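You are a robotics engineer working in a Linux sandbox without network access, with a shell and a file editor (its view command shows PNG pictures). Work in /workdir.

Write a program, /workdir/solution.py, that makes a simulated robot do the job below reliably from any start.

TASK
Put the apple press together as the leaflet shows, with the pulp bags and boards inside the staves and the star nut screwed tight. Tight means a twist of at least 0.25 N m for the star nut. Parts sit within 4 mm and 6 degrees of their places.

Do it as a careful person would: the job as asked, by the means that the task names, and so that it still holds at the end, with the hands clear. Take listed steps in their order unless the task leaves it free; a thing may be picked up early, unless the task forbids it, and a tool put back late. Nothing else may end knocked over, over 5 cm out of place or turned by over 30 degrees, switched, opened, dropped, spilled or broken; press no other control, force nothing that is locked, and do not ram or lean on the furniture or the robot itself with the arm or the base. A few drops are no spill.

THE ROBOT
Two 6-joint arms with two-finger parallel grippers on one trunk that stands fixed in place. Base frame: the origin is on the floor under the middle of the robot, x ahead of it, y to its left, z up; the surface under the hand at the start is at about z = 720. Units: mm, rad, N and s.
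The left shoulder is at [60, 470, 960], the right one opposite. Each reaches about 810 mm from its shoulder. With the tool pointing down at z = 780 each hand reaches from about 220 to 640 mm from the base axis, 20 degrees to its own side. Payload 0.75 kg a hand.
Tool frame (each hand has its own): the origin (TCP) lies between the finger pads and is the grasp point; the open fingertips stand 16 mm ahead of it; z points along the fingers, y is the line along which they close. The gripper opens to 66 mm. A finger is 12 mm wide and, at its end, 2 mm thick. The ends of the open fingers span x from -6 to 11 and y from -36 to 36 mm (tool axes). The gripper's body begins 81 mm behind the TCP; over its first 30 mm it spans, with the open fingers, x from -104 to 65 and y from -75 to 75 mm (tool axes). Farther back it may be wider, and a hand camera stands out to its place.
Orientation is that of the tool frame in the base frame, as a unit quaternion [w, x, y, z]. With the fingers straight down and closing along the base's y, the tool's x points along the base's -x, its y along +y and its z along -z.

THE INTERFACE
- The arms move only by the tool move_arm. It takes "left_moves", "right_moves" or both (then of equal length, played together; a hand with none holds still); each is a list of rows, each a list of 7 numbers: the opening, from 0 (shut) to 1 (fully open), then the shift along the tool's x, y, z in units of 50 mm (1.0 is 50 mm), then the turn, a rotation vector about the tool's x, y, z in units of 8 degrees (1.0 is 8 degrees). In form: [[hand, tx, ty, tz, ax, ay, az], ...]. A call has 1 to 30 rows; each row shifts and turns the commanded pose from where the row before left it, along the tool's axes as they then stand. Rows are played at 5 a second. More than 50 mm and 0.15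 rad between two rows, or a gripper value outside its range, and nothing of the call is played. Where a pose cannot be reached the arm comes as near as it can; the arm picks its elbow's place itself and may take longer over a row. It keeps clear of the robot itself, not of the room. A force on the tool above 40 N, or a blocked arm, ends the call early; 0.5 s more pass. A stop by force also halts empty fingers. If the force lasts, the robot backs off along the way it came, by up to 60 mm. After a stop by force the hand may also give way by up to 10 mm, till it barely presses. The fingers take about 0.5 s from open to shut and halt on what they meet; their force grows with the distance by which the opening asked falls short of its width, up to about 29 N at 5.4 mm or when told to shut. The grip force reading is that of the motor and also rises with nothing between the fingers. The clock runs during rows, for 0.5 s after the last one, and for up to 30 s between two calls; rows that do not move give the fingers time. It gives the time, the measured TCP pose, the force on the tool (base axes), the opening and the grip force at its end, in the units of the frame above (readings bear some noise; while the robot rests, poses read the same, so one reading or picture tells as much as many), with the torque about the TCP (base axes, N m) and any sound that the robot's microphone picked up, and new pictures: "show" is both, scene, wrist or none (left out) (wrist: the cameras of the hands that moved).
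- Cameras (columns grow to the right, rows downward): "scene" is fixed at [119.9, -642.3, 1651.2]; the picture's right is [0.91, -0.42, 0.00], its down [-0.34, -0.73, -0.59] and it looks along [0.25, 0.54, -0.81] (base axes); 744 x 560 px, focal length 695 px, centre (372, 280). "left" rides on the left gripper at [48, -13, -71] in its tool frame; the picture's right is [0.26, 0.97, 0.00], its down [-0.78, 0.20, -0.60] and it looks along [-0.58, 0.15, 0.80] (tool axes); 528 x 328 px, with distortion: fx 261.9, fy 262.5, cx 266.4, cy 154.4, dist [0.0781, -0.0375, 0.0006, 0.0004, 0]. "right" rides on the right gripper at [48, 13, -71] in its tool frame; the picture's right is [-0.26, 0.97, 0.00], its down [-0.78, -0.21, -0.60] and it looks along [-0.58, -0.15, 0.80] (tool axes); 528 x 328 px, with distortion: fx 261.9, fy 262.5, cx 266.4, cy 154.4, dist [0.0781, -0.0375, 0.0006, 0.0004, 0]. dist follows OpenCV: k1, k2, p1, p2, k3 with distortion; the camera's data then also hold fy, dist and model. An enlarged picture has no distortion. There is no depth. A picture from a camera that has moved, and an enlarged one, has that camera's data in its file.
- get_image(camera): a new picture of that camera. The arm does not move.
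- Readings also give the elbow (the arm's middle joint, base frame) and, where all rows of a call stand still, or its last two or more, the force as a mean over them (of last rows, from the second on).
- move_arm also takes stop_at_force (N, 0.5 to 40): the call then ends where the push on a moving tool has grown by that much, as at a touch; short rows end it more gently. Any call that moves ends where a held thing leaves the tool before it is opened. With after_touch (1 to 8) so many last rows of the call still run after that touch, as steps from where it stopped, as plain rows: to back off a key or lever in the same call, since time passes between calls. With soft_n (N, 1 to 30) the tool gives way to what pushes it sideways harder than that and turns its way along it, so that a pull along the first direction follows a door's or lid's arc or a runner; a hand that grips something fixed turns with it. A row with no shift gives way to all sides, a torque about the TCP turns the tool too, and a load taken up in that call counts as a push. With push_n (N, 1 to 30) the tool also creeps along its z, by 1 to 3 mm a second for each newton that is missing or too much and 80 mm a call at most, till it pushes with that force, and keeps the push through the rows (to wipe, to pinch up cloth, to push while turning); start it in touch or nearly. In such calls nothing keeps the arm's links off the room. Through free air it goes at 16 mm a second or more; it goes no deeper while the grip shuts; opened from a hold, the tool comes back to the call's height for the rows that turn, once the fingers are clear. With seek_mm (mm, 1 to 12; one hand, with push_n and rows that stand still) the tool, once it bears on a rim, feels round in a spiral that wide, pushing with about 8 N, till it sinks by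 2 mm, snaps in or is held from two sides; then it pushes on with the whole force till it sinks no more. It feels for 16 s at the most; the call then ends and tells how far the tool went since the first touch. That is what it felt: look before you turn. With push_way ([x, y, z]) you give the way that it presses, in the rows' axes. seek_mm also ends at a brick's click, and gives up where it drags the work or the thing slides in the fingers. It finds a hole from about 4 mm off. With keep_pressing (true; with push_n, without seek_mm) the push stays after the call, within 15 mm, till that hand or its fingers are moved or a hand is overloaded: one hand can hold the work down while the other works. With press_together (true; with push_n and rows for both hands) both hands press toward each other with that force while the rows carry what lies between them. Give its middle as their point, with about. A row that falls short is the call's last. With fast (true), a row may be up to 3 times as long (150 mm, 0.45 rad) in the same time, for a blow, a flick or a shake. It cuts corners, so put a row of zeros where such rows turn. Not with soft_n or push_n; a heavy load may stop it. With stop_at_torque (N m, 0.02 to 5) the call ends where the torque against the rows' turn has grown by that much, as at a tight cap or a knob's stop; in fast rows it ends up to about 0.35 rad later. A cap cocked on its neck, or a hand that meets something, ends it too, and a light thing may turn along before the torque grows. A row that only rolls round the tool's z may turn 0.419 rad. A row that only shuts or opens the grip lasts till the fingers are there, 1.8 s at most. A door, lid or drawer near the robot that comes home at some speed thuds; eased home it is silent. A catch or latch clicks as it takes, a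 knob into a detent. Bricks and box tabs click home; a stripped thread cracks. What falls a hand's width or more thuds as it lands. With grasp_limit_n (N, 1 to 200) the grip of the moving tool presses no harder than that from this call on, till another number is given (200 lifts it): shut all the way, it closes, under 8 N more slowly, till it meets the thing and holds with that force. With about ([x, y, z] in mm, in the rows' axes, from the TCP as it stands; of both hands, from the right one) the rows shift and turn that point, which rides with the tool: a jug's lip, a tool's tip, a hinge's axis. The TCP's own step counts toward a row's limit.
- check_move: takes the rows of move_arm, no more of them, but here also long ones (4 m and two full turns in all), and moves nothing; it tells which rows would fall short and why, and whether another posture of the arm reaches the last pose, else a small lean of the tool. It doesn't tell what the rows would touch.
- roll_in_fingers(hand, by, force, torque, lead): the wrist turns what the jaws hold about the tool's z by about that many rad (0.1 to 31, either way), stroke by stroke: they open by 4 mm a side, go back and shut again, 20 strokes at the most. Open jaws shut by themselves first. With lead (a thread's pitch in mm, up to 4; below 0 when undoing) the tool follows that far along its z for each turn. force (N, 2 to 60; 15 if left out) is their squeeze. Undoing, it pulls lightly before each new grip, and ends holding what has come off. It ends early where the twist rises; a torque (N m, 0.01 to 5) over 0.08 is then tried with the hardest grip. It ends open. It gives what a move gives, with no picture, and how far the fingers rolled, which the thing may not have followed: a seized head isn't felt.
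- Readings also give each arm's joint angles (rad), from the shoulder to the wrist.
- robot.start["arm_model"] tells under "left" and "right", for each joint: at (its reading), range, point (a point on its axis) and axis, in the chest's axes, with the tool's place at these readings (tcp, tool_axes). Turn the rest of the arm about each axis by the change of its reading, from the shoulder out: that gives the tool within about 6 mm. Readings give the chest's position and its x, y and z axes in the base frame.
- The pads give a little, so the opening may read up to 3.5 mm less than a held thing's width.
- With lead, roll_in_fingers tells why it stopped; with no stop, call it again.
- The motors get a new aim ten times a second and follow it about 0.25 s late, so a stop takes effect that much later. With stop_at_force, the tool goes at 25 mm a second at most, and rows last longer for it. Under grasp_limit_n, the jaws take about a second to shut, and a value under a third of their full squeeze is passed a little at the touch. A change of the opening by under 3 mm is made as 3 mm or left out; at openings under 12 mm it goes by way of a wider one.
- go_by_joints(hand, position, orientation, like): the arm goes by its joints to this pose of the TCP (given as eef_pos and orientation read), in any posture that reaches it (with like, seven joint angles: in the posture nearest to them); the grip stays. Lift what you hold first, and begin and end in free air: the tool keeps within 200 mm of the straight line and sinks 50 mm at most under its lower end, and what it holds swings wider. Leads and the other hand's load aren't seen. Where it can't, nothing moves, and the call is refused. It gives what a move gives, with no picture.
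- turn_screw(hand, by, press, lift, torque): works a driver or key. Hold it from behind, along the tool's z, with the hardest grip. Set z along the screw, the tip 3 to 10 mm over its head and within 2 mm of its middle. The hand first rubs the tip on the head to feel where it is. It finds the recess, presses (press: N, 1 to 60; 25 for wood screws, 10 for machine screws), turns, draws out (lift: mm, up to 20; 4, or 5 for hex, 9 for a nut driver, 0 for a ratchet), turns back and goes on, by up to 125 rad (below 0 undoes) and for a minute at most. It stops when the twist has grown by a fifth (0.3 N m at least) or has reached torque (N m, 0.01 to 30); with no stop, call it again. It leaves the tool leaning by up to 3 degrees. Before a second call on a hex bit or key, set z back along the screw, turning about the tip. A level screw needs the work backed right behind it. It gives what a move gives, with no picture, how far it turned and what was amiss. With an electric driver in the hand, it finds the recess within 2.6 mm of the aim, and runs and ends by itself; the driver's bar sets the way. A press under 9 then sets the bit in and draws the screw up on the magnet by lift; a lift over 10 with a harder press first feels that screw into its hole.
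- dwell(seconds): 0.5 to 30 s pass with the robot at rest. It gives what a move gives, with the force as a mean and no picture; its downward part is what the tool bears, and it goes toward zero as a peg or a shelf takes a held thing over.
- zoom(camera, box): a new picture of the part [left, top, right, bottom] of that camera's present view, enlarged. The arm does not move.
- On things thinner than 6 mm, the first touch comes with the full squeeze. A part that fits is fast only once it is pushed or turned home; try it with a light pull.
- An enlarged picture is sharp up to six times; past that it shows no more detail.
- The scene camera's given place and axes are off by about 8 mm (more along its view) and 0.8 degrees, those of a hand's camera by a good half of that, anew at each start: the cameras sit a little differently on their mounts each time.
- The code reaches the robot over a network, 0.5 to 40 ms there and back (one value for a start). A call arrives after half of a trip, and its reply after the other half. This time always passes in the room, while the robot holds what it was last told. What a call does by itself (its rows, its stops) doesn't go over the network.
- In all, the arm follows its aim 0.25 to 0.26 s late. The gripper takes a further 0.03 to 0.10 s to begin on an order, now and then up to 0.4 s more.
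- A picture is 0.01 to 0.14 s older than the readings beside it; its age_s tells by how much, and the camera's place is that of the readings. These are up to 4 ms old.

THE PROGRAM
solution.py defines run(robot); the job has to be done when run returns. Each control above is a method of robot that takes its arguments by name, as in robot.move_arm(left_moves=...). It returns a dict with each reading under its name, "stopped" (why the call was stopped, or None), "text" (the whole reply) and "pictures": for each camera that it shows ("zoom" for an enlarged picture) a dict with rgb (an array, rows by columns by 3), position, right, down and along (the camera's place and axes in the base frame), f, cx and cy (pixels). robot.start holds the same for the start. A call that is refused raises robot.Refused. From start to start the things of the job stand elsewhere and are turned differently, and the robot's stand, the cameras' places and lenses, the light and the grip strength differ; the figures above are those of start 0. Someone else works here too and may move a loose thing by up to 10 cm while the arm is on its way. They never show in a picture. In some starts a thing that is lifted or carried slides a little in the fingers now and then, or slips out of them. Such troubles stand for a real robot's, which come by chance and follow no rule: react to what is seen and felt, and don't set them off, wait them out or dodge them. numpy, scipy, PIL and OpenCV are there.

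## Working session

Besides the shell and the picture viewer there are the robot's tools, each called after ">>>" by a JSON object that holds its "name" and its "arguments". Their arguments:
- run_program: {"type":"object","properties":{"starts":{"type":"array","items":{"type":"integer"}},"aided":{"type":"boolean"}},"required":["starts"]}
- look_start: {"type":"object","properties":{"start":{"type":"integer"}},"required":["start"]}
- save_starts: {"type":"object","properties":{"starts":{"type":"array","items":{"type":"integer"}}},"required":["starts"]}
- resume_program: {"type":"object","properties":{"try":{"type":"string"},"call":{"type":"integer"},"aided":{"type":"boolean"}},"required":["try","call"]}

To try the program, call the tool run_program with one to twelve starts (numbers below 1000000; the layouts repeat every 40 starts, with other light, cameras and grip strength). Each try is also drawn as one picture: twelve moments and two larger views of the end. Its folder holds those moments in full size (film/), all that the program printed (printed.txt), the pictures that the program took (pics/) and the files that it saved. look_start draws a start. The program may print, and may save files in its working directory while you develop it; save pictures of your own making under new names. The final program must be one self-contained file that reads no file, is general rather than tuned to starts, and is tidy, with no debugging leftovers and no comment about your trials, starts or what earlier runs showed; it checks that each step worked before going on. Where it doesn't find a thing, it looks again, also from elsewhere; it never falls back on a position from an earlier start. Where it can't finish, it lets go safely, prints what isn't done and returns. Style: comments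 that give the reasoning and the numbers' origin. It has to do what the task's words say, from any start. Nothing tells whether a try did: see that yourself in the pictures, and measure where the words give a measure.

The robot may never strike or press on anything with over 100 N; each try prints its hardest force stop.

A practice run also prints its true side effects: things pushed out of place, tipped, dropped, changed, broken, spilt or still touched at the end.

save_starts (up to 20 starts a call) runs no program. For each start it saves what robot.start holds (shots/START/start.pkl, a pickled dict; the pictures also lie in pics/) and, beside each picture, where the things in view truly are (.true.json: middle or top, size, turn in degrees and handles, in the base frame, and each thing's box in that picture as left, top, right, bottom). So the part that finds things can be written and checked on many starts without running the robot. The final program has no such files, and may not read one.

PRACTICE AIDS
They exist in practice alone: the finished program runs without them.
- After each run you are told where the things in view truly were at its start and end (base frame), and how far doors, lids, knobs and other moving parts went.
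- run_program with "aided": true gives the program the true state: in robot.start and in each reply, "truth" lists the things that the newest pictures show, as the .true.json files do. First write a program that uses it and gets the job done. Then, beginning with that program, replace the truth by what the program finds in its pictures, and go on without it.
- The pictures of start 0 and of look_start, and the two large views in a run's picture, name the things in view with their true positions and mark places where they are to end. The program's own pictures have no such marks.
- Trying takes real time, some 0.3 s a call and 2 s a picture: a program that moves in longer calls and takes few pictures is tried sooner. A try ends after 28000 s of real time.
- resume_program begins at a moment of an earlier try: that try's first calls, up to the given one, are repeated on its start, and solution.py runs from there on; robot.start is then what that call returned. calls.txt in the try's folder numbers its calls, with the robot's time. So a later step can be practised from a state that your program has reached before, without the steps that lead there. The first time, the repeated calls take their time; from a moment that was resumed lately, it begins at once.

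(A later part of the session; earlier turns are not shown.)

>>> {"name": "run_program", "arguments": {"starts": [20,21,22,23,24,25,26,27,28,29]}}

```text
start 20: the program ran to its end; ended at 1234 s after 1043 calls; force stops 0; side effects: none; picture: runs/069_start20/film.png
truly, at the start (base frame, mm): apple press pan middle [369.0, -3.0, 810.0], turned -85.0 degrees; oak stave middle [204.0, 383.0, 789.0], turned -87.0 degrees; oak stave middle [206.0, 339.0, 789.0], turned -87.0 degrees; oak stave middle [209.0, 295.0, 789.0], turned -87.0 degrees; oak stave middle [211.0, 251.0, 789.0], turned -87.0 degrees; oak stave middle [214.0, 207.0, 789.0], turned -87.0 degrees; oak stave middle [216.0, 163.0, 789.0], turned -87.0 degrees; oak stave middle [266.0, 386.0, 789.0], turned -87.0 degrees; oak stave middle [268.0, 342.0, 789.0], turned -87.0 degrees; oak stave middle [271.0, 298.0, 789.0], turned -87.0 degrees; oak stave middle [273.0, 254.0, 789.0], turned -87.0 degrees; oak stave middle [276.0, 210.0, 789.0], turned -87.0 degrees; oak stave middle [278.0, 167.0, 789.0], turned -87.0 degrees; basket hoop middle [399.0, 315.0, 751.0], turned -12.0 degrees; pulp bag middle [228.0, -193.0, 771.0], turned -90.0 degrees; half-round pressing board middle [421.0, -193.0, 737.0], turned -90.0 degrees
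truly, at the end (base frame, mm): apple press pan middle [368.0, -2.0, 810.0], turned -86.0 degrees; oak stave middle [440.0, 4.0, 810.0], turned 94.0 degrees; oak stave middle [353.0, -56.0, 810.0], turned 153.0 degrees; oak stave middle [405.0, 54.0, 810.0], turned -27.0 degrees; oak stave middle [429.0, 33.0, 810.0], turned -54.0 degrees; oak stave middle [384.0, -63.0, 810.0], turned -176.0 degrees; oak stave middle [414.0, -51.0, 810.0], turned -145.0 degrees; oak stave middle [375.0, 60.0, 810.0], turned -176.0 degrees; oak stave middle [329.0, -35.0, 810.0], turned -55.0 degrees; oak stave middle [319.0, -6.0, 810.0], turned -86.0 degrees; oak stave middle [325.0, 25.0, 810.0], turned -115.0 degrees; oak stave middle [345.0, 49.0, 810.0], turned 35.0 degrees; oak stave middle [434.0, -27.0, 810.0], turned -115.0 degrees; basket hoop middle [381.0, -1.0, 874.0], turned 95.0 degrees; pulp bag middle [351.0, -3.0, 792.0], turned 94.0 degrees; half-round pressing board middle [351.0, -3.0, 843.0], turned 94.0 degrees
calls 1043 real 3117 cpu 176 undone:

start 21: the program ran to its end; ended at 352 s after 222 calls; force stops 0; side effects: none; picture: runs/069_start21/film.png
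truly, at the start (base frame, mm): apple press pan middle [380.0, -34.0, 810.0], turned -86.0 degrees; oak stave middle [288.0, 333.0, 789.0], turned -88.0 degrees; oak stave middle [289.0, 289.0, 789.0], turned -88.0 degrees; oak stave middle [290.0, 245.0, 789.0], turned -88.0 degrees; oak stave middle [291.0, 201.0, 789.0], turned -88.0 degrees; oak stave middle [292.0, 157.0, 789.0], turned -88.0 degrees; oak stave middle [294.0, 113.0, 789.0], turned -88.0 degrees; oak stave middle [350.0, 334.0, 789.0], turned -88.0 degrees; oak stave middle [351.0, 290.0, 789.0], turned -88.0 degrees; oak stave middle [352.0, 246.0, 789.0], turned -88.0 degrees; oak stave middle [353.0, 202.0, 789.0], turned -88.0 degrees; oak stave middle [354.0, 158.0, 789.0], turned -88.0 degrees; oak stave middle [356.0, 114.0, 789.0], turned -88.0 degrees; basket hoop middle [505.0, 292.0, 751.0], turned -156.0 degrees; pulp bag middle [256.0, -238.0, 771.0], turned -92.0 degrees; half-round pressing board middle [479.0, -203.0, 737.0], turned 174.0 degrees
truly, at the end (base frame, mm): apple press pan middle [380.0, -34.0, 810.0], turned -86.0 degrees; oak stave middle [288.0, 333.0, 789.0], turned -88.0 degrees; oak stave middle [289.0, 289.0, 789.0], turned -88.0 degrees; oak stave middle [290.0, 245.0, 789.0], turned -88.0 degrees; oak stave middle [291.0, 201.0, 789.0], turned -88.0 degrees; oak stave middle [292.0, 157.0, 789.0], turned -88.0 degrees; oak stave middle [294.0, 113.0, 789.0], turned -88.0 degrees; oak stave middle [350.0, 334.0, 789.0], turned -88.0 degrees; oak stave middle [351.0, 290.0, 789.0], turned -88.0 degrees; oak stave middle [352.0, 246.0, 789.0], turned -88.0 degrees; oak stave middle [353.0, 202.0, 789.0], turned -88.0 degrees; oak stave middle [354.0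, 158.0, 789.0], turned -88.0 degrees; oak stave middle [356.0, 114.0, 789.0], turned -88.0 degrees; basket hoop middle [505.0, 292.0, 751.0], turned -156.0 degrees; pulp bag middle [361.0, -36.0, 792.0], turned 93.0 degrees; half-round pressing board middle [479.0, -203.0, 737.0], turned 174.0 degrees
Trying another way: no way was found to move a board
Trying another way: no way was found to move a board
Trying another way: no way was found to move a board
Trying another way: no way was found to move a board
Trying another way: no way was found to move a board
Trying another way: no way was found to move a board
Trying another way: no way was found to move a board
Trying another way: no way was found to move a board
Trying another way: no way was found to move a board
Trying another way: no way was found to move a board
Trying another way: no way was found to move a board
Trying another way: no way was found to move a board
Trying another way: no way was found to move a board
Trying another way: no way was found to move a board
Trying another way: no way was found to move a board
Trying another way: no way was found to move a board
Trying another way: no way was found to move a board
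Trying another way: no way was found to move a board
Trying another way: no way was found to move a board
Trying another way: no way was found to move a board
Trying another way: no way was found to move a board
Trying another way: no way was found to move a board
Trying another way: no way was found to move a board
Trying another way: no way was found to move a board
Trying another way: no way was found to move a board
FAILED <run_path>.Stuck: a board would not go into its place
calls 222 real 1123 cpu 288 undone: put in 1 x board, put in 12 x stave, put in 1 x hoop, put in 1 x block, put in 1 x washer, put in 1 x nut, screw the nut tight

start 22: the program ran to its end; ended at 316 s after 192 calls; force stops 0; side effects: none; picture: runs/069_start22/film.png
truly, at the start (base frame, mm): apple press pan middle [349.0, 66.0, 810.0], turned -91.0 degrees; oak stave middle [271.0, 458.0, 789.0], turned -92.0 degrees; oak stave middle [269.0, 414.0, 789.0], turned -92.0 degrees; oak stave middle [268.0, 370.0, 789.0], turned -92.0 degrees; oak stave middle [266.0, 326.0, 789.0], turned -92.0 degrees; oak stave middle [264.0, 282.0, 789.0], turned -92.0 degrees; oak stave middle [263.0, 239.0, 789.0], turned -92.0 degrees; oak stave middle [333.0, 456.0, 789.0], turned -92.0 degrees; oak stave middle [331.0, 412.0, 789.0], turned -92.0 degrees; oak stave middle [330.0, 368.0, 789.0], turned -92.0 degrees; oak stave middle [328.0, 324.0, 789.0], turned -92.0 degrees; oak stave middle [326.0, 280.0, 789.0], turned -92.0 degrees; oak stave middle [325.0, 236.0, 789.0], turned -92.0 degrees; basket hoop middle [489.0, 323.0, 751.0], turned 166.0 degrees; pulp bag middle [284.0, -143.0, 771.0], turned -92.0 degrees; half-round pressing board middle [478.0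, -149.0, 737.0], turned -92.0 degrees
truly, at the end (base frame, mm): apple press pan middle [349.0, 66.0, 810.0], turned -91.0 degrees; oak stave middle [271.0, 458.0, 789.0], turned -92.0 degrees; oak stave middle [269.0, 414.0, 789.0], turned -92.0 degrees; oak stave middle [268.0, 370.0, 789.0], turned -92.0 degrees; oak stave middle [266.0, 326.0, 789.0], turned -92.0 degrees; oak stave middle [264.0, 282.0, 789.0], turned -92.0 degrees; oak stave middle [263.0, 239.0, 789.0], turned -92.0 degrees; oak stave middle [333.0, 456.0, 789.0], turned -92.0 degrees; oak stave middle [331.0, 412.0, 789.0], turned -92.0 degrees; oak stave middle [330.0, 368.0, 789.0], turned -92.0 degrees; oak stave middle [328.0, 324.0, 789.0], turned -92.0 degrees; oak stave middle [326.0, 280.0, 789.0], turned -92.0 degrees; oak stave middle [325.0, 236.0, 789.0], turned -92.0 degrees; basket hoop middle [489.0, 323.0, 751.0], turned 166.0 degrees; pulp bag middle [330.0, 66.0, 792.0], turned 89.0 degrees; half-round pressing board middle [478.0, -149.0, 737.0], turned -92.0 degrees
Trying another way: no way was found to move a board
Trying another way: no way was found to move a board
Trying another way: no way was found to move a board
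Trying another way: no way was found to move a board
Trying another way: no way was found to move a board
Trying another way: no way was found to move a board
Trying another way: no way was found to move a board
Trying another way: no way was found to move a board
Trying another way: no way was found to move a board
Trying another way: no way was found to move a board
Trying another way: no way was found to move a board
Trying another way: no way was found to move a board
Trying another way: no way was found to move a board
Trying another way: no way was found to move a board
Trying another way: no way was found to move a board
Trying another way: no way was found to move a board
Trying another way: no way was found to move a board
Trying another way: no way was found to move a board
Trying another way: no way was found to move a board
Trying another way: no way was found to move a board
Trying another way: no way was found to move a board
Trying another way: no way was found to move a board
Trying another way: no way was found to move a board
Trying another way: no way was found to move a board
Trying another way: no way was found to move a board
FAILED <run_path>.Stuck: a board would not go into its place
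calls 192 real 989 cpu 282 undone: put in 1 x board, put in 12 x stave, put in 1 x hoop, put in 1 x block, put in 1 x washer, put in 1 x nut, screw the nut tight

start 23: the program ran to its end; ended at 1365 s after 1065 calls; force stops 0; side effects: none; picture: runs/069_start23/film.png
truly, at the start (base frame, mm): apple press pan middle [411.0, -103.0, 810.0], turned -97.0 degrees; oak stave middle [339.0, 300.0, 789.0], turned -87.0 degrees; oak stave middle [341.0, 256.0, 789.0], turned -87.0 degrees; oak stave middle [343.0, 212.0, 789.0], turned -87.0 degrees; oak stave middle [345.0, 168.0, 789.0], turned -87.0 degrees; oak stave middle [347.0, 124.0, 789.0], turned -87.0 degrees; oak stave middle [349.0, 80.0, 789.0], turned -87.0 degrees; oak stave middle [400.0, 303.0, 789.0], turned -87.0 degrees; oak stave middle [403.0, 259.0, 789.0], turned -87.0 degrees; oak stave middle [405.0, 215.0, 789.0], turned -87.0 degrees; oak stave middle [407.0, 171.0, 789.0], turned -87.0 degrees; oak stave middle [409.0, 127.0, 789.0], turned -87.0 degrees; oak stave middle [411.0, 83.0, 789.0], turned -87.0 degrees; basket hoop middle [513.0, 249.0, 751.0], turned -94.0 degrees; pulp bag middle [314.0, -312.0, 771.0], turned 28.0 degrees; half-round pressing board middle [521.0, -293.0, 737.0], turned -90.0 degrees
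truly, at the end (base frame, mm): apple press pan middle [411.0, -102.0, 810.0], turned -97.0 degrees; oak stave middle [362.0, -96.0, 810.0], turned -97.0 degrees; oak stave middle [430.0, -43.0, 810.0], turned -7.0 degrees; oak stave middle [459.0, -55.0, 810.0], turned -38.0 degrees; oak stave middle [413.0, -165.0, 810.0], turned 173.0 degrees; oak stave middle [470.0, -141.0, 810.0], turned -127.0 degrees; oak stave middle [385.0, -152.0, 810.0], turned -37.0 degrees; oak stave middle [365.0, -127.0, 810.0], turned -69.0 degrees; oak stave middle [478.0, -80.0, 810.0], turned 114.0 degrees; oak stave middle [373.0, -67.0, 810.0], turned -127.0 degrees; oak stave middle [398.0, -48.0, 810.0], turned -157.0 degrees; oak stave middle [482.0, -112.0, 810.0], turned -97.0 degrees; oak stave middle [445.0, -161.0, 810.0], turned -158.0 degrees; basket hoop middle [422.0, -104.0, 874.0], turned -96.0 degrees; pulp bag middle [450.0, -108.0, 792.0], turned -98.0 degrees; half-round pressing board middle [391.0, -100.0, 843.0], turned 82.0 degrees
calls 1065 real 3378 cpu 191 undone:

start 24: the program ran to its end; ended at 1233 s after 1015 calls; force stops 0; side effects: none; picture: runs/069_start24/film.png
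truly, at the start (base frame, mm): apple press pan middle [409.0, -40.0, 810.0], turned -101.0 degrees; oak stave middle [300.0, 333.0, 789.0], turned -90.0 degrees; oak stave middle [300.0, 289.0, 789.0], turned -90.0 degrees; oak stave middle [300.0, 245.0, 789.0], turned -90.0 degrees; oak stave middle [299.0, 201.0, 789.0], turned -90.0 degrees; oak stave middle [299.0, 157.0, 789.0], turned -90.0 degrees; oak stave middle [299.0, 113.0, 789.0], turned -90.0 degrees; oak stave middle [362.0, 333.0, 789.0], turned -90.0 degrees; oak stave middle [362.0, 289.0, 789.0], turned -90.0 degrees; oak stave middle [361.0, 245.0, 789.0], turned -90.0 degrees; oak stave middle [361.0, 201.0, 789.0], turned -90.0 degrees; oak stave middle [361.0, 157.0, 789.0], turned -90.0 degrees; oak stave middle [361.0, 113.0, 789.0], turned -90.0 degrees; basket hoop middle [511.0, 277.0, 751.0], turned -162.0 degrees; pulp bag middle [294.0, -220.0, 771.0], turned 77.0 degrees; half-round pressing board middle [471.0, -243.0, 737.0], turned -90.0 degrees
truly, at the end (base frame, mm): apple press pan middle [409.0, -39.0, 810.0], turned -101.0 degrees; oak stave middle [432.0, 19.0, 810.0], turned 169.0 degrees; oak stave middle [400.0, 17.0, 810.0], turned -161.0 degrees; oak stave middle [460.0, 4.0, 810.0], turned 139.0 degrees; oak stave middle [478.0, -22.0, 810.0], turned 108.0 degrees; oak stave middle [480.0, -54.0, 810.0], turned -101.0 degrees; oak stave middle [439.0, -100.0, 810.0], turned -161.0 degrees; oak stave middle [360.0, -29.0, 810.0], turned 79.0 degrees; oak stave middle [380.0, -87.0, 810.0], turned 140.0 degrees; oak stave middle [362.0, -61.0, 810.0], turned 108.0 degrees; oak stave middle [374.0, -1.0, 810.0], turned 50.0 degrees; oak stave middle [408.0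, -101.0, 810.0], turned 169.0 degrees; oak stave middle [466.0, -81.0, 810.0], turned -131.0 degrees; basket hoop middle [419.0, -41.0, 874.0], turned -101.0 degrees; half-round pressing board middle [447.0, -46.0, 843.0], turned -102.0 degrees; half-round pressing board middle [392.0, -35.0, 843.0], turned 78.0 degrees
calls 1015 real 3098 cpu 180 undone:

start 25: the program ran to its end; ended at 308 s after 191 calls; force stops 0; side effects: none; picture: runs/069_start25/film.png
truly, at the start (base frame, mm): apple press pan middle [411.0, -109.0, 810.0], turned 92.0 degrees; oak stave middle [280.0, 290.0, 789.0], turned -93.0 degrees; oak stave middle [278.0, 246.0, 789.0], turned -93.0 degrees; oak stave middle [275.0, 202.0, 789.0], turned -93.0 degrees; oak stave middle [273.0, 158.0, 789.0], turned -93.0 degrees; oak stave middle [271.0, 114.0, 789.0], turned -93.0 degrees; oak stave middle [268.0, 70.0, 789.0], turned -93.0 degrees; oak stave middle [342.0, 286.0, 789.0], turned -93.0 degrees; oak stave middle [340.0, 242.0, 789.0], turned -93.0 degrees; oak stave middle [337.0, 198.0, 789.0], turned -93.0 degrees; oak stave middle [335.0, 154.0, 789.0], turned -93.0 degrees; oak stave middle [332.0, 111.0, 789.0], turned -93.0 degrees; oak stave middle [330.0, 67.0, 789.0], turned -93.0 degrees; basket hoop middle [442.0, 317.0, 750.0], turned 82.0 degrees; pulp bag middle [263.0, -306.0, 771.0], turned 82.0 degrees; half-round pressing board middle [473.0, -276.0, 737.0], turned -101.0 degrees
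truly, at the end (base frame, mm): apple press pan middle [411.0, -109.0, 810.0], turned 92.0 degrees; oak stave middle [280.0, 290.0, 789.0], turned -93.0 degrees; oak stave middle [278.0, 246.0, 789.0], turned -93.0 degrees; oak stave middle [275.0, 202.0, 789.0], turned -93.0 degrees; oak stave middle [273.0, 158.0, 789.0], turned -93.0 degrees; oak stave middle [271.0, 114.0, 789.0], turned -93.0 degrees; oak stave middle [268.0, 70.0, 789.0], turned -93.0 degrees; oak stave middle [342.0, 286.0, 789.0], turned -93.0 degrees; oak stave middle [340.0, 242.0, 789.0], turned -93.0 degrees; oak stave middle [337.0, 198.0, 789.0], turned -93.0 degrees; oak stave middle [335.0, 154.0, 789.0], turned -93.0 degrees; oak stave middle [332.0, 111.0, 789.0], turned -93.0 degrees; oak stave middle [330.0, 67.0, 789.0], turned -93.0 degrees; basket hoop middle [442.0, 317.0, 750.0], turned 82.0 degrees; pulp bag middle [429.0, -109.0, 792.0], turned -87.0 degrees; half-round pressing board middle [473.0, -276.0, 737.0], turned -101.0 degrees
Trying another way: no way was found to move a board
Trying another way: no way was found to move a board
Trying another way: no way was found to move a board
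Trying another way: no way was found to move a board
Trying another way: no way was found to move a board
Trying another way: no way was found to move a board
Trying another way: no way was found to move a board
Trying another way: no way was found to move a board
Trying another way: no way was found to move a board
Trying another way: no way was found to move a board
Trying another way: no way was found to move a board
Trying another way: no way was found to move a board
Trying another way: no way was found to move a board
Trying another way: no way was found to move a board
Trying another way: no way was found to move a board
Trying another way: no way was found to move a board
Trying another way: no way was found to move a board
Trying another way: no way was found to move a board
Trying another way: no way was found to move a board
Trying another way: no way was found to move a board
Trying another way: no way was found to move a board
Trying another way: no way was found to move a board
Trying another way: no way was found to move a board
Trying another way: no way was found to move a board
Trying another way: no way was found to move a board
FAILED <run_path>.Stuck: a board would not go into its place
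calls 191 real 1113 cpu 316 undone: put in 1 x board, put in 12 x stave, put in 1 x hoop, put in 1 x block, put in 1 x washer, put in 1 x nut, screw the nut tight

start 26: the program ran to its end; ended at 1272 s after 1058 calls; force stops 0; side effects: none; picture: runs/069_start26/film.png
truly, at the start (base frame, mm): apple press pan middle [416.0, 109.0, 810.0], turned 78.0 degrees; oak stave middle [316.0, 490.0, 789.0], turned -85.0 degrees; oak stave middle [320.0, 446.0, 789.0], turned -85.0 degrees; oak stave middle [323.0, 402.0, 789.0], turned -85.0 degrees; oak stave middle [327.0, 358.0, 789.0], turned -85.0 degrees; oak stave middle [330.0, 314.0, 789.0], turned -85.0 degrees; oak stave middle [334.0, 271.0, 789.0], turned -85.0 degrees; oak stave middle [378.0, 495.0, 789.0], turned -85.0 degrees; oak stave middle [381.0, 451.0, 789.0], turned -85.0 degrees; oak stave middle [385.0, 407.0, 789.0], turned -85.0 degrees; oak stave middle [388.0, 363.0, 789.0], turned -85.0 degrees; oak stave middle [392.0, 319.0, 789.0], turned -85.0 degrees; oak stave middle [395.0, 275.0, 789.0], turned -85.0 degrees; basket hoop middle [541.0, 357.0, 751.0], turned -8.0 degrees; pulp bag middle [317.0, -58.0, 771.0], turned 177.0 degrees; half-round pressing board middle [521.0, -97.0, 737.0], turned -91.0 degrees
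truly, at the end (base frame, mm): apple press pan middle [416.0, 109.0, 810.0], turned 78.0 degrees; oak stave middle [418.0, 172.0, 810.0], turned -12.0 degrees; oak stave middle [387.0, 170.0, 810.0], turned 18.0 degrees; oak stave middle [360.0, 153.0, 810.0], turned -132.0 degrees; oak stave middle [346.0, 125.0, 810.0], turned 78.0 degrees; oak stave middle [347.0, 93.0, 810.0], turned -73.0 degrees; oak stave middle [364.0, 67.0, 810.0], turned -42.0 degrees; oak stave middle [393.0, 52.0, 810.0], turned -12.0 degrees; oak stave middle [446.0, 157.0, 810.0], turned -42.0 degrees; oak stave middle [463.0, 130.0, 810.0], turned -73.0 degrees; oak stave middle [464.0, 99.0, 810.0], turned 78.0 degrees; oak stave middle [423.0, 54.0, 810.0], turned 17.0 degrees; oak stave middle [450.0, 71.0, 810.0], turned 48.0 degrees; basket hoop middle [406.0, 113.0, 874.0], turned 77.0 degrees; pulp bag middle [434.0, 105.0, 792.0], turned -101.0 degrees; half-round pressing board middle [376.0, 119.0, 843.0], turned 77.0 degrees
calls 1058 real 3273 cpu 208 undone:

start 27: the program ran to its end; ended at 1275 s after 1040 calls; force stops 0; side effects: none; picture: runs/069_start27/film.png
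truly, at the start (base frame, mm): apple press pan middle [370.0, -93.0, 810.0], turned -9.0 degrees; oak stave middle [271.0, 298.0, 789.0], turned -84.0 degrees; oak stave middle [276.0, 254.0, 789.0], turned -84.0 degrees; oak stave middle [280.0, 211.0, 789.0], turned -84.0 degrees; oak stave middle [285.0, 167.0, 789.0], turned -84.0 degrees; oak stave middle [289.0, 123.0, 789.0], turned -84.0 degrees; oak stave middle [333.0, 305.0, 789.0], turned -84.0 degrees; oak stave middle [337.0, 261.0, 789.0], turned -84.0 degrees; oak stave middle [342.0, 217.0, 789.0], turned -84.0 degrees; oak stave middle [346.0, 173.0, 789.0], turned -84.0 degrees; oak stave middle [351.0, 130.0, 789.0], turned -84.0 degrees; oak stave middle [356.0, 86.0, 789.0], turned -84.0 degrees; basket hoop middle [503.0, 181.0, 751.0], turned -92.0 degrees; pulp bag middle [262.0, -293.0, 771.0], turned 160.0 degrees; half-round pressing board middle [471.0, -293.0, 737.0], turned -90.0 degrees; pulp bag middle [288.0, -455.0, 771.0], turned 117.0 degrees
truly, at the end (base frame, mm): apple press pan middle [370.0, -93.0, 810.0], turned -9.0 degrees; oak stave middle [350.0, -25.0, 810.0], turned -158.0 degrees; oak stave middle [325.0, -43.0, 810.0], turned 51.0 degrees; oak stave middle [381.0, -21.0, 810.0], turned 170.0 degrees; oak stave middle [334.0, -129.0, 810.0], turned 141.0 degrees; oak stave middle [363.0, -142.0, 810.0], turned 171.0 degrees; oak stave middle [420.0, -120.0, 810.0], turned 52.0 degrees; oak stave middle [316.0, -104.0, 810.0], turned 112.0 degrees; oak stave middle [429.0, -60.0, 810.0], turned 111.0 degrees; oak stave middle [410.0, -34.0, 810.0], turned 141.0 degrees; oak stave middle [312.0, -72.0, 810.0], turned 81.0 degrees; oak stave middle [432.0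, -91.0, 810.0], turned -98.0 degrees; oak stave middle [394.0, -138.0, 810.0], turned -158.0 degrees; basket hoop middle [372.0, -82.0, 874.0], turned 172.0 degrees; half-round pressing board middle [367.0, -112.0, 843.0], turned 171.0 degrees; pulp bag middle [376.0, -52.0, 792.0], turned -9.0 degrees
calls 1040 real 3100 cpu 179 undone:

start 28: the program ran to its end; ended at 1542 s after 1213 calls; force stops 0; side effects: none; picture: runs/069_start28/film.png
truly, at the start (base frame, mm): apple press pan middle [490.0, 17.0, 810.0], turned 98.0 degrees; oak stave middle [413.0, 396.0, 789.0], turned -85.0 degrees; oak stave middle [417.0, 352.0, 789.0], turned -85.0 degrees; oak stave middle [420.0, 308.0, 789.0], turned -85.0 degrees; oak stave middle [424.0, 264.0, 789.0], turned -85.0 degrees; oak stave middle [428.0, 221.0, 789.0], turned -85.0 degrees; oak stave middle [431.0, 177.0, 789.0], turned -85.0 degrees; oak stave middle [475.0, 401.0, 789.0], turned -85.0 degrees; oak stave middle [479.0, 357.0, 789.0], turned -85.0 degrees; oak stave middle [482.0, 314.0, 789.0], turned -85.0 degrees; oak stave middle [486.0, 270.0, 789.0], turned -85.0 degrees; oak stave middle [490.0, 226.0, 789.0], turned -85.0 degrees; oak stave middle [493.0, 182.0, 789.0], turned -85.0 degrees; basket hoop middle [607.0, 302.0, 751.0], turned -85.0 degrees; pulp bag middle [402.0, -196.0, 771.0], turned -3.0 degrees; half-round pressing board middle [634.0, -170.0, 737.0], turned -101.0 degrees
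truly, at the end (base frame, mm): apple press pan middle [490.0, 18.0, 810.0], turned 98.0 degrees; oak stave middle [539.0, 25.0, 810.0], turned 98.0 degrees; oak stave middle [442.0, 64.0, 810.0], turned -142.0 degrees; oak stave middle [423.0, 39.0, 810.0], turned 68.0 degrees; oak stave middle [418.0, 8.0, 810.0], turned 98.0 degrees; oak stave middle [457.0, -40.0, 810.0], turned 157.0 degrees; oak stave middle [431.0, -22.0, 810.0], turned 127.0 degrees; oak stave middle [487.0, -44.0, 810.0], turned -171.0 degrees; oak stave middle [502.0, 72.0, 810.0], turned 158.0 degrees; oak stave middle [535.0, -6.0, 810.0], turned 68.0 degrees; oak stave middle [516.0, -32.0, 810.0], turned -142.0 degrees; oak stave middle [527.0, 53.0, 810.0], turned 128.0 degrees; oak stave middle [471.0, 76.0, 810.0], turned -171.0 degrees; basket hoop middle [480.0, 16.0, 874.0], turned -82.0 degrees; pulp bag middle [449.0, 12.0, 792.0], turned 98.0 degrees; half-round pressing board middle [507.0, 23.0, 843.0], turned -78.0 degrees
calls 1213 real 3648 cpu 219 undone:

start 29: the program ran to its end; ended at 2160 s after 1418 calls; force stops 0; side effects: none; picture: runs/069_start29/film.png
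truly, at the start (base frame, mm): apple press pan middle [542.0, -108.0, 810.0], turned -88.0 degrees; oak stave middle [434.0, 287.0, 789.0], turned -91.0 degrees; oak stave middle [433.0, 243.0, 789.0], turned -91.0 degrees; oak stave middle [432.0, 200.0, 789.0], turned -91.0 degrees; oak stave middle [431.0, 156.0, 789.0], turned -91.0 degrees; oak stave middle [430.0, 112.0, 789.0], turned -91.0 degrees; oak stave middle [429.0, 68.0, 789.0], turned -91.0 degrees; oak stave middle [496.0, 286.0, 789.0], turned -91.0 degrees; oak stave middle [495.0, 242.0, 789.0], turned -91.0 degrees; oak stave middle [494.0, 198.0, 789.0], turned -91.0 degrees; oak stave middle [493.0, 154.0, 789.0], turned -91.0 degrees; oak stave middle [492.0, 110.0, 789.0], turned -91.0 degrees; oak stave middle [491.0, 66.0, 789.0], turned -91.0 degrees; basket hoop middle [626.0, 191.0, 751.0], turned -131.0 degrees; pulp bag middle [412.0, -272.0, 771.0], turned 52.0 degrees; half-round pressing board middle [621.0, -293.0, 737.0], turned -90.0 degrees
truly, at the end (base frame, mm): apple press pan middle [542.0, -108.0, 810.0], turned -88.0 degrees; oak stave middle [499.0, -79.0, 810.0], turned -118.0 degrees; oak stave middle [605.0, -75.0, 810.0], turned 122.0 degrees; oak stave middle [585.0, -159.0, 810.0], turned 32.0 degrees; oak stave middle [552.0, -46.0, 810.0], turned -178.0 degrees; oak stave middle [555.0, -168.0, 810.0], turned -180.0 degrees; oak stave middle [502.0, -140.0, 810.0], turned -58.0 degrees; oak stave middle [582.0, -54.0, 810.0], turned -29.0 degrees; oak stave middle [614.0, -106.0, 810.0], turned 93.0 degrees; oak stave middle [607.0, -137.0, 810.0], turned 61.0 degrees; oak stave middle [521.0, -56.0, 810.0], turned -148.0 degrees; oak stave middle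 [492.0, -109.0, 810.0], turned 93.0 degrees; oak stave middle [525.0, -161.0, 810.0], turned 153.0 degrees; basket hoop middle [627.0, 254.0, 751.0], turned -45.0 degrees; pulp bag middle [524.0, -110.0, 792.0], turned 93.0 degrees; half-round pressing board middle [525.0, -109.0, 843.0], turned 91.0 degrees
FAILED <run_path>.Stuck: a hoop would not go into its place
calls 1418 real 4003 cpu 666 undone: put in 1 x hoop, put in 1 x block, put in 1 x washer, put in 1 x nut, screw the nut tight
```

```bash
cd /workdir && ls runs/069_start21 | head -30 && tail -80 runs/069_start21/log.txt | cut -c1-220
```

```text
calls.txt
ck_108.pkl
ck_146.pkl
ck_184.pkl
ck_220.pkl
dbg
film
film.png
log.txt
pics
printed.txt
solution.py
 135   237 enter True off [ 0.49 -0.06  7.65] [ 0.13 -0.25 -0.17] F [0.7 0.1 0.8]
 136   238 sink -1.00 off [0.13 0.42 0.49] [ 0.25 -0.17 -0.04] F [ 0.8 -0.8  2.8]
 139     0   fit 89 pan r like 0.56 score 0.76 col 0.77 n 327 surp 1.5 moved [0.02 0.01 0.  ] [-0.   -0.    0.01]
 140     0   fit 90 bag slr like 0.39 score 0.74 col 0.76 n 199 surp 1.9 moved [ 0.02  0.05 -0.22] [-0.08  0.02 -0.1 ]
 140     0   fit 91 bag slr like 0.46 score 0.73 col 0.69 n 205 surp 2.1 moved [-0.09 -0.08 -0.14] [-0.24 -0.01  1.27]
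 140     0   fit 92 bag slr like 0.50 score 0.74 col 0.69 n 203 surp 2.0 moved [ 0.06  0.01 -0.34] [-0.09  0.05  1.64]
 142   241 deliver True off [ 0.22  0.33 -0.  ] [ 0.23 -0.41  1.22]
 145     0   fit 93 pan r like 0.61 score 0.77 col 0.76 n 583 surp 2.2 moved [-0.02 -0.02 -0.  ] [ 0.  0. -0.]
 146     0   fit 94 bag slr like 0.49 score 0.73 col 0.73 n 254 surp 1.9 moved [-0.07 -0.36 -0.07] [-0.01  0.08  0.35]
 146     0   fit 95 bag slr like 0.49 score 0.73 col 0.72 n 254 surp 1.8 moved [-0.18 -0.76 -0.03] [-0.07  0.13  0.35]
 146     0   fit 96 bag slr like 0.49 score 0.73 col 0.73 n 254 surp 1.8 moved [-0.04 -0.66 -0.17] [0.1  0.01 0.37]
 146     0 FILLED bag0 misfit 0.3 mm 1.5 deg
 146     0 CHECKPOINT bag0
 146     0 plan bag6 right [ 260.3  -239.66  771.7 ] -> bag6 [394.34 -33.02 749.99] cost 1.14 tilt 16 w 37.65 way [-24.93  -1.82  45.  ]
 152     0   fit 97 bag slr like 0.48 score 0.72 col 0.83 n 299 surp 2.4 moved [-0.13  0.96 -0.1 ] [ 0.11 -0.3   0.14]
 152     0   fit 98 bag slr like 0.50 score 0.73 col 0.78 n 263 surp 3.2 moved [ 0.72  1.41 -0.46] [-0.18 -1.52 -0.68]
 153   252 bring (tool axes) [-0.07  0.64  0.74] -> [-0.07  0.64  0.74] 0
 154   253 bring (tool axes) [-0.5   0.42 -0.76] -> [-0.5   0.42 -0.76] 0
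 156   256 take True width 39.00 of 37.65
 158     0   fit 99 pan sl like 0.66 score 0.78 col 0.78 n 1549 surp 1.8 moved [-0.1   0.    0.04] [-0.    0.    0.01]
 163     0   fit 100 bag slr like 0.60 score 0.76 col 0.67 n 214 surp 2.4 moved [-1.2   0.94 -0.64] [0.28 0.59 0.62]
 167     0   fit 101 bag slr like 0.56 score 0.76 col 0.68 n 206 surp 2.1 moved [0.21 0.25 0.59] [ 0.15 -0.02 -0.01]
 171   275 bring (tool axes) [-2.83  0.58  2.69] -> [ 0.86  0.18 -1.28] 4
 171   275 arrive True off [ 0.48 -0.17 25.46] [-0.07 -0.14  0.09] grasp off 0.8 mm 1.0 deg
 173   278 sink 7.50 off [1.01 1.71 7.4 ] [-0.02 -0.15  0.15] F [0.2 0.8 0.4]
 173   278 enter True off [1.01 1.71 7.4 ] [-0.02 -0.15  0.15] F [0.2 0.8 0.4]
 174   279 sink -1.00 off [ 0.83  1.62 -0.36] [-0.12 -0.13  0.33] F [0.3 0.  3.5]
 177     0   fit 102 pan r like 0.72 score 0.83 col 0.68 n 139 surp 2.0 moved [-0.04  0.01  0.  ] [ 0.  0. -0.]
 178     0   fit 103 bag slr like 0.45 score 0.76 col 0.67 n 148 surp 1.6 moved [ 0.28 -0.53 -0.43] [-0.08  0.   -0.16]
 178     0   fit 104 bag slr like 0.45 score 0.76 col 0.68 n 149 surp 1.4 moved [ 0.36 -0.5  -0.48] [-0.02  0.03 -0.24]
 178     0   fit 105 bag slr like 0.46 score 0.76 col 0.68 n 149 surp 1.4 moved [ 0.5  -0.43 -0.44] [ 0.05  0.03 -0.35]
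 180   282 deliver True off [ 0.15  0.79 -0.68] [-0.11 -0.08  0.17]
 183     0   fit 106 pan r like 0.65 score 0.79 col 0.81 n 281 surp 1.0 moved [ 0.01 -0.01  0.  ] [0.   0.   0.01]
 184     0   fit 107 bag slr like 0.39 score 0.71 col 0.79 n 199 surp 2.1 moved [ 0.07 -0.19  0.09] [ 0.23  0.17 -0.15]
 184     0   fit 108 bag slr like 0.38 score 0.69 col 0.79 n 200 surp 1.7 moved [ 0.13 -0.47 -0.1 ] [0.13 0.17 0.04]
 184     0   fit 109 bag slr like 0.41 score 0.72 col 0.79 n 201 surp 2.1 moved [ 0.25 -0.37  0.19] [ 0.31  0.2  -0.29]
 184     0 FILLED bag6 misfit 0.7 mm 0.0 deg
 184     0 CHECKPOINT bag6
 184     0 order board0 board6
 184     0 plan board0 right [ 500.04 -389.46  737.02] -> board0 [394.19 -33.24 835.01] cost 5.83 tilt 16 w 40.79 way [24.94  1.81 27.  ]
 190     0   fit 110 board slr like 0.56 score 0.75 col 0.71 n 226 surp 2.4 moved [-0.41  1.26 -0.57] [ 0.39 -0.65  0.38]
 192   292 bring (tool axes) [1.26 1.03 0.16] -> [-0.02 -1.4   0.63] 1
 193   294 bring (tool axes) [-0.98  0.14  0.94] -> [-0.98  0.14  0.94] 0
 195   297 take True width 39.00 of 40.79
 196     0   fit 111 pan l like 0.59 score 0.79 col 0.69 n 637 surp 2.5 moved [-0.09  0.17 -0.01] [-0.    0.    0.02]
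 200     0   fit 112 board slr like 0.29 score 0.69 col 0.75 n 220 surp 3.8 moved [-1.93 -0.76  0.14] [0.07 1.06 5.92]
 200     0   fit 113 board slr like 0.63 score 0.81 col 0.76 n 220 surp 4.0 moved [-1.8  -0.77 -0.54] [-0.26  1.    8.61]
 200     0 arrive False off [ 0.67 21.36 27.39] [-0.81 -0.18  9.29] grasp off 4.5 mm 8.4 deg
 200     0 deliver False off [ 0.67 21.36 27.39] [-0.81 -0.18  9.29]
 200     0 plan board0 right held -> board0 [394.22 -33.36 835.03] cost 0.46 tilt 16 w 40.00 way [24.94  1.81 27.  ]
 202     0   fit 114 pan sl like 0.65 score 0.79 col 0.78 n 1587 surp 1.1 moved [ 0.08  0.06 -0.01] [ 0.   -0.   -0.03]
 206     0   fit 115 board slr like 0.68 score 0.83 col 0.69 n 166 surp 0.8 moved [ 0.01 -0.09 -0.2 ] [-0.07  0.09  0.11]
 209     0   fit 116 pan r like 0.69 score 0.78 col 0.43 n 159 surp 2.4 moved [ 0.02 -0.05 -0.01] [-0. -0. -0.]
 210     0   fit 117 board lr like 0.70 score 0.83 col 0.63 n 142 surp 1.0 moved [0.07 0.19 0.74] [0.11 0.07 0.03]
 211   309 bring (tool axes) [ 0.49  1.31 -0.21] -> [-0.39  0.5   0.56] 1
 211   309 arrive True off [0.29 0.47 5.36] [ 0.08 -0.08  0.01] grasp off 0.3 mm 0.2 deg
 212   310 sink -1.00 off [-0.88  0.81 -0.42] [ 0.19  0.02 -0.12] F [ 0.8 -0.7  6.2]
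 214     0   fit 118 board lr like 0.68 score 0.79 col 0.65 n 138 surp 0.6 moved [ 0.09 -0.04  0.22] [-0.   -0.15 -0.05]
 216   312 deliver True off [-0.81  0.91 -0.22] [ 0.34  0.01 -0.18]
 219     0   fit 119 pan r like 0.63 score 0.77 col 0.64 n 326 surp 2.7 moved [-0.01  0.   -0.01] [ 0.    0.   -0.02]
 220     0   fit 120 board slr like 0.72 score 0.81 col 0.73 n 192 surp 1.5 moved [-0.26 -0.62 -0.17] [-0.1   0.17 -0.03]
 220     0 FILLED board0 misfit 0.5 mm 0.2 deg
 220     0 CHECKPOINT board0
 220     0 Traceback (most recent call last):
  File "solution.py", line 3172, in finish
    try: step()
         ~~~~^^
  File "solution.py", line 2995, in work
    self.put_in(kind)
    ~~~~~~~~~~~^^^^^^
  File "solution.py", line 2988, in put_in
    self.fill(seat)
    ~~~~~~~~~^^^^^^
  File "solution.py", line 3120, in _logfill
    _fill(s,seat); th=[t for t in s.things if t.seat is seat][0]
    ~~~~~^^^^^^^^
  File "solution.py", line 2913, in fill
    raise Stuck(f"a {seat.kind.name} would not go into its place")
<run_path>.Stuck: a board would not go into its place
```

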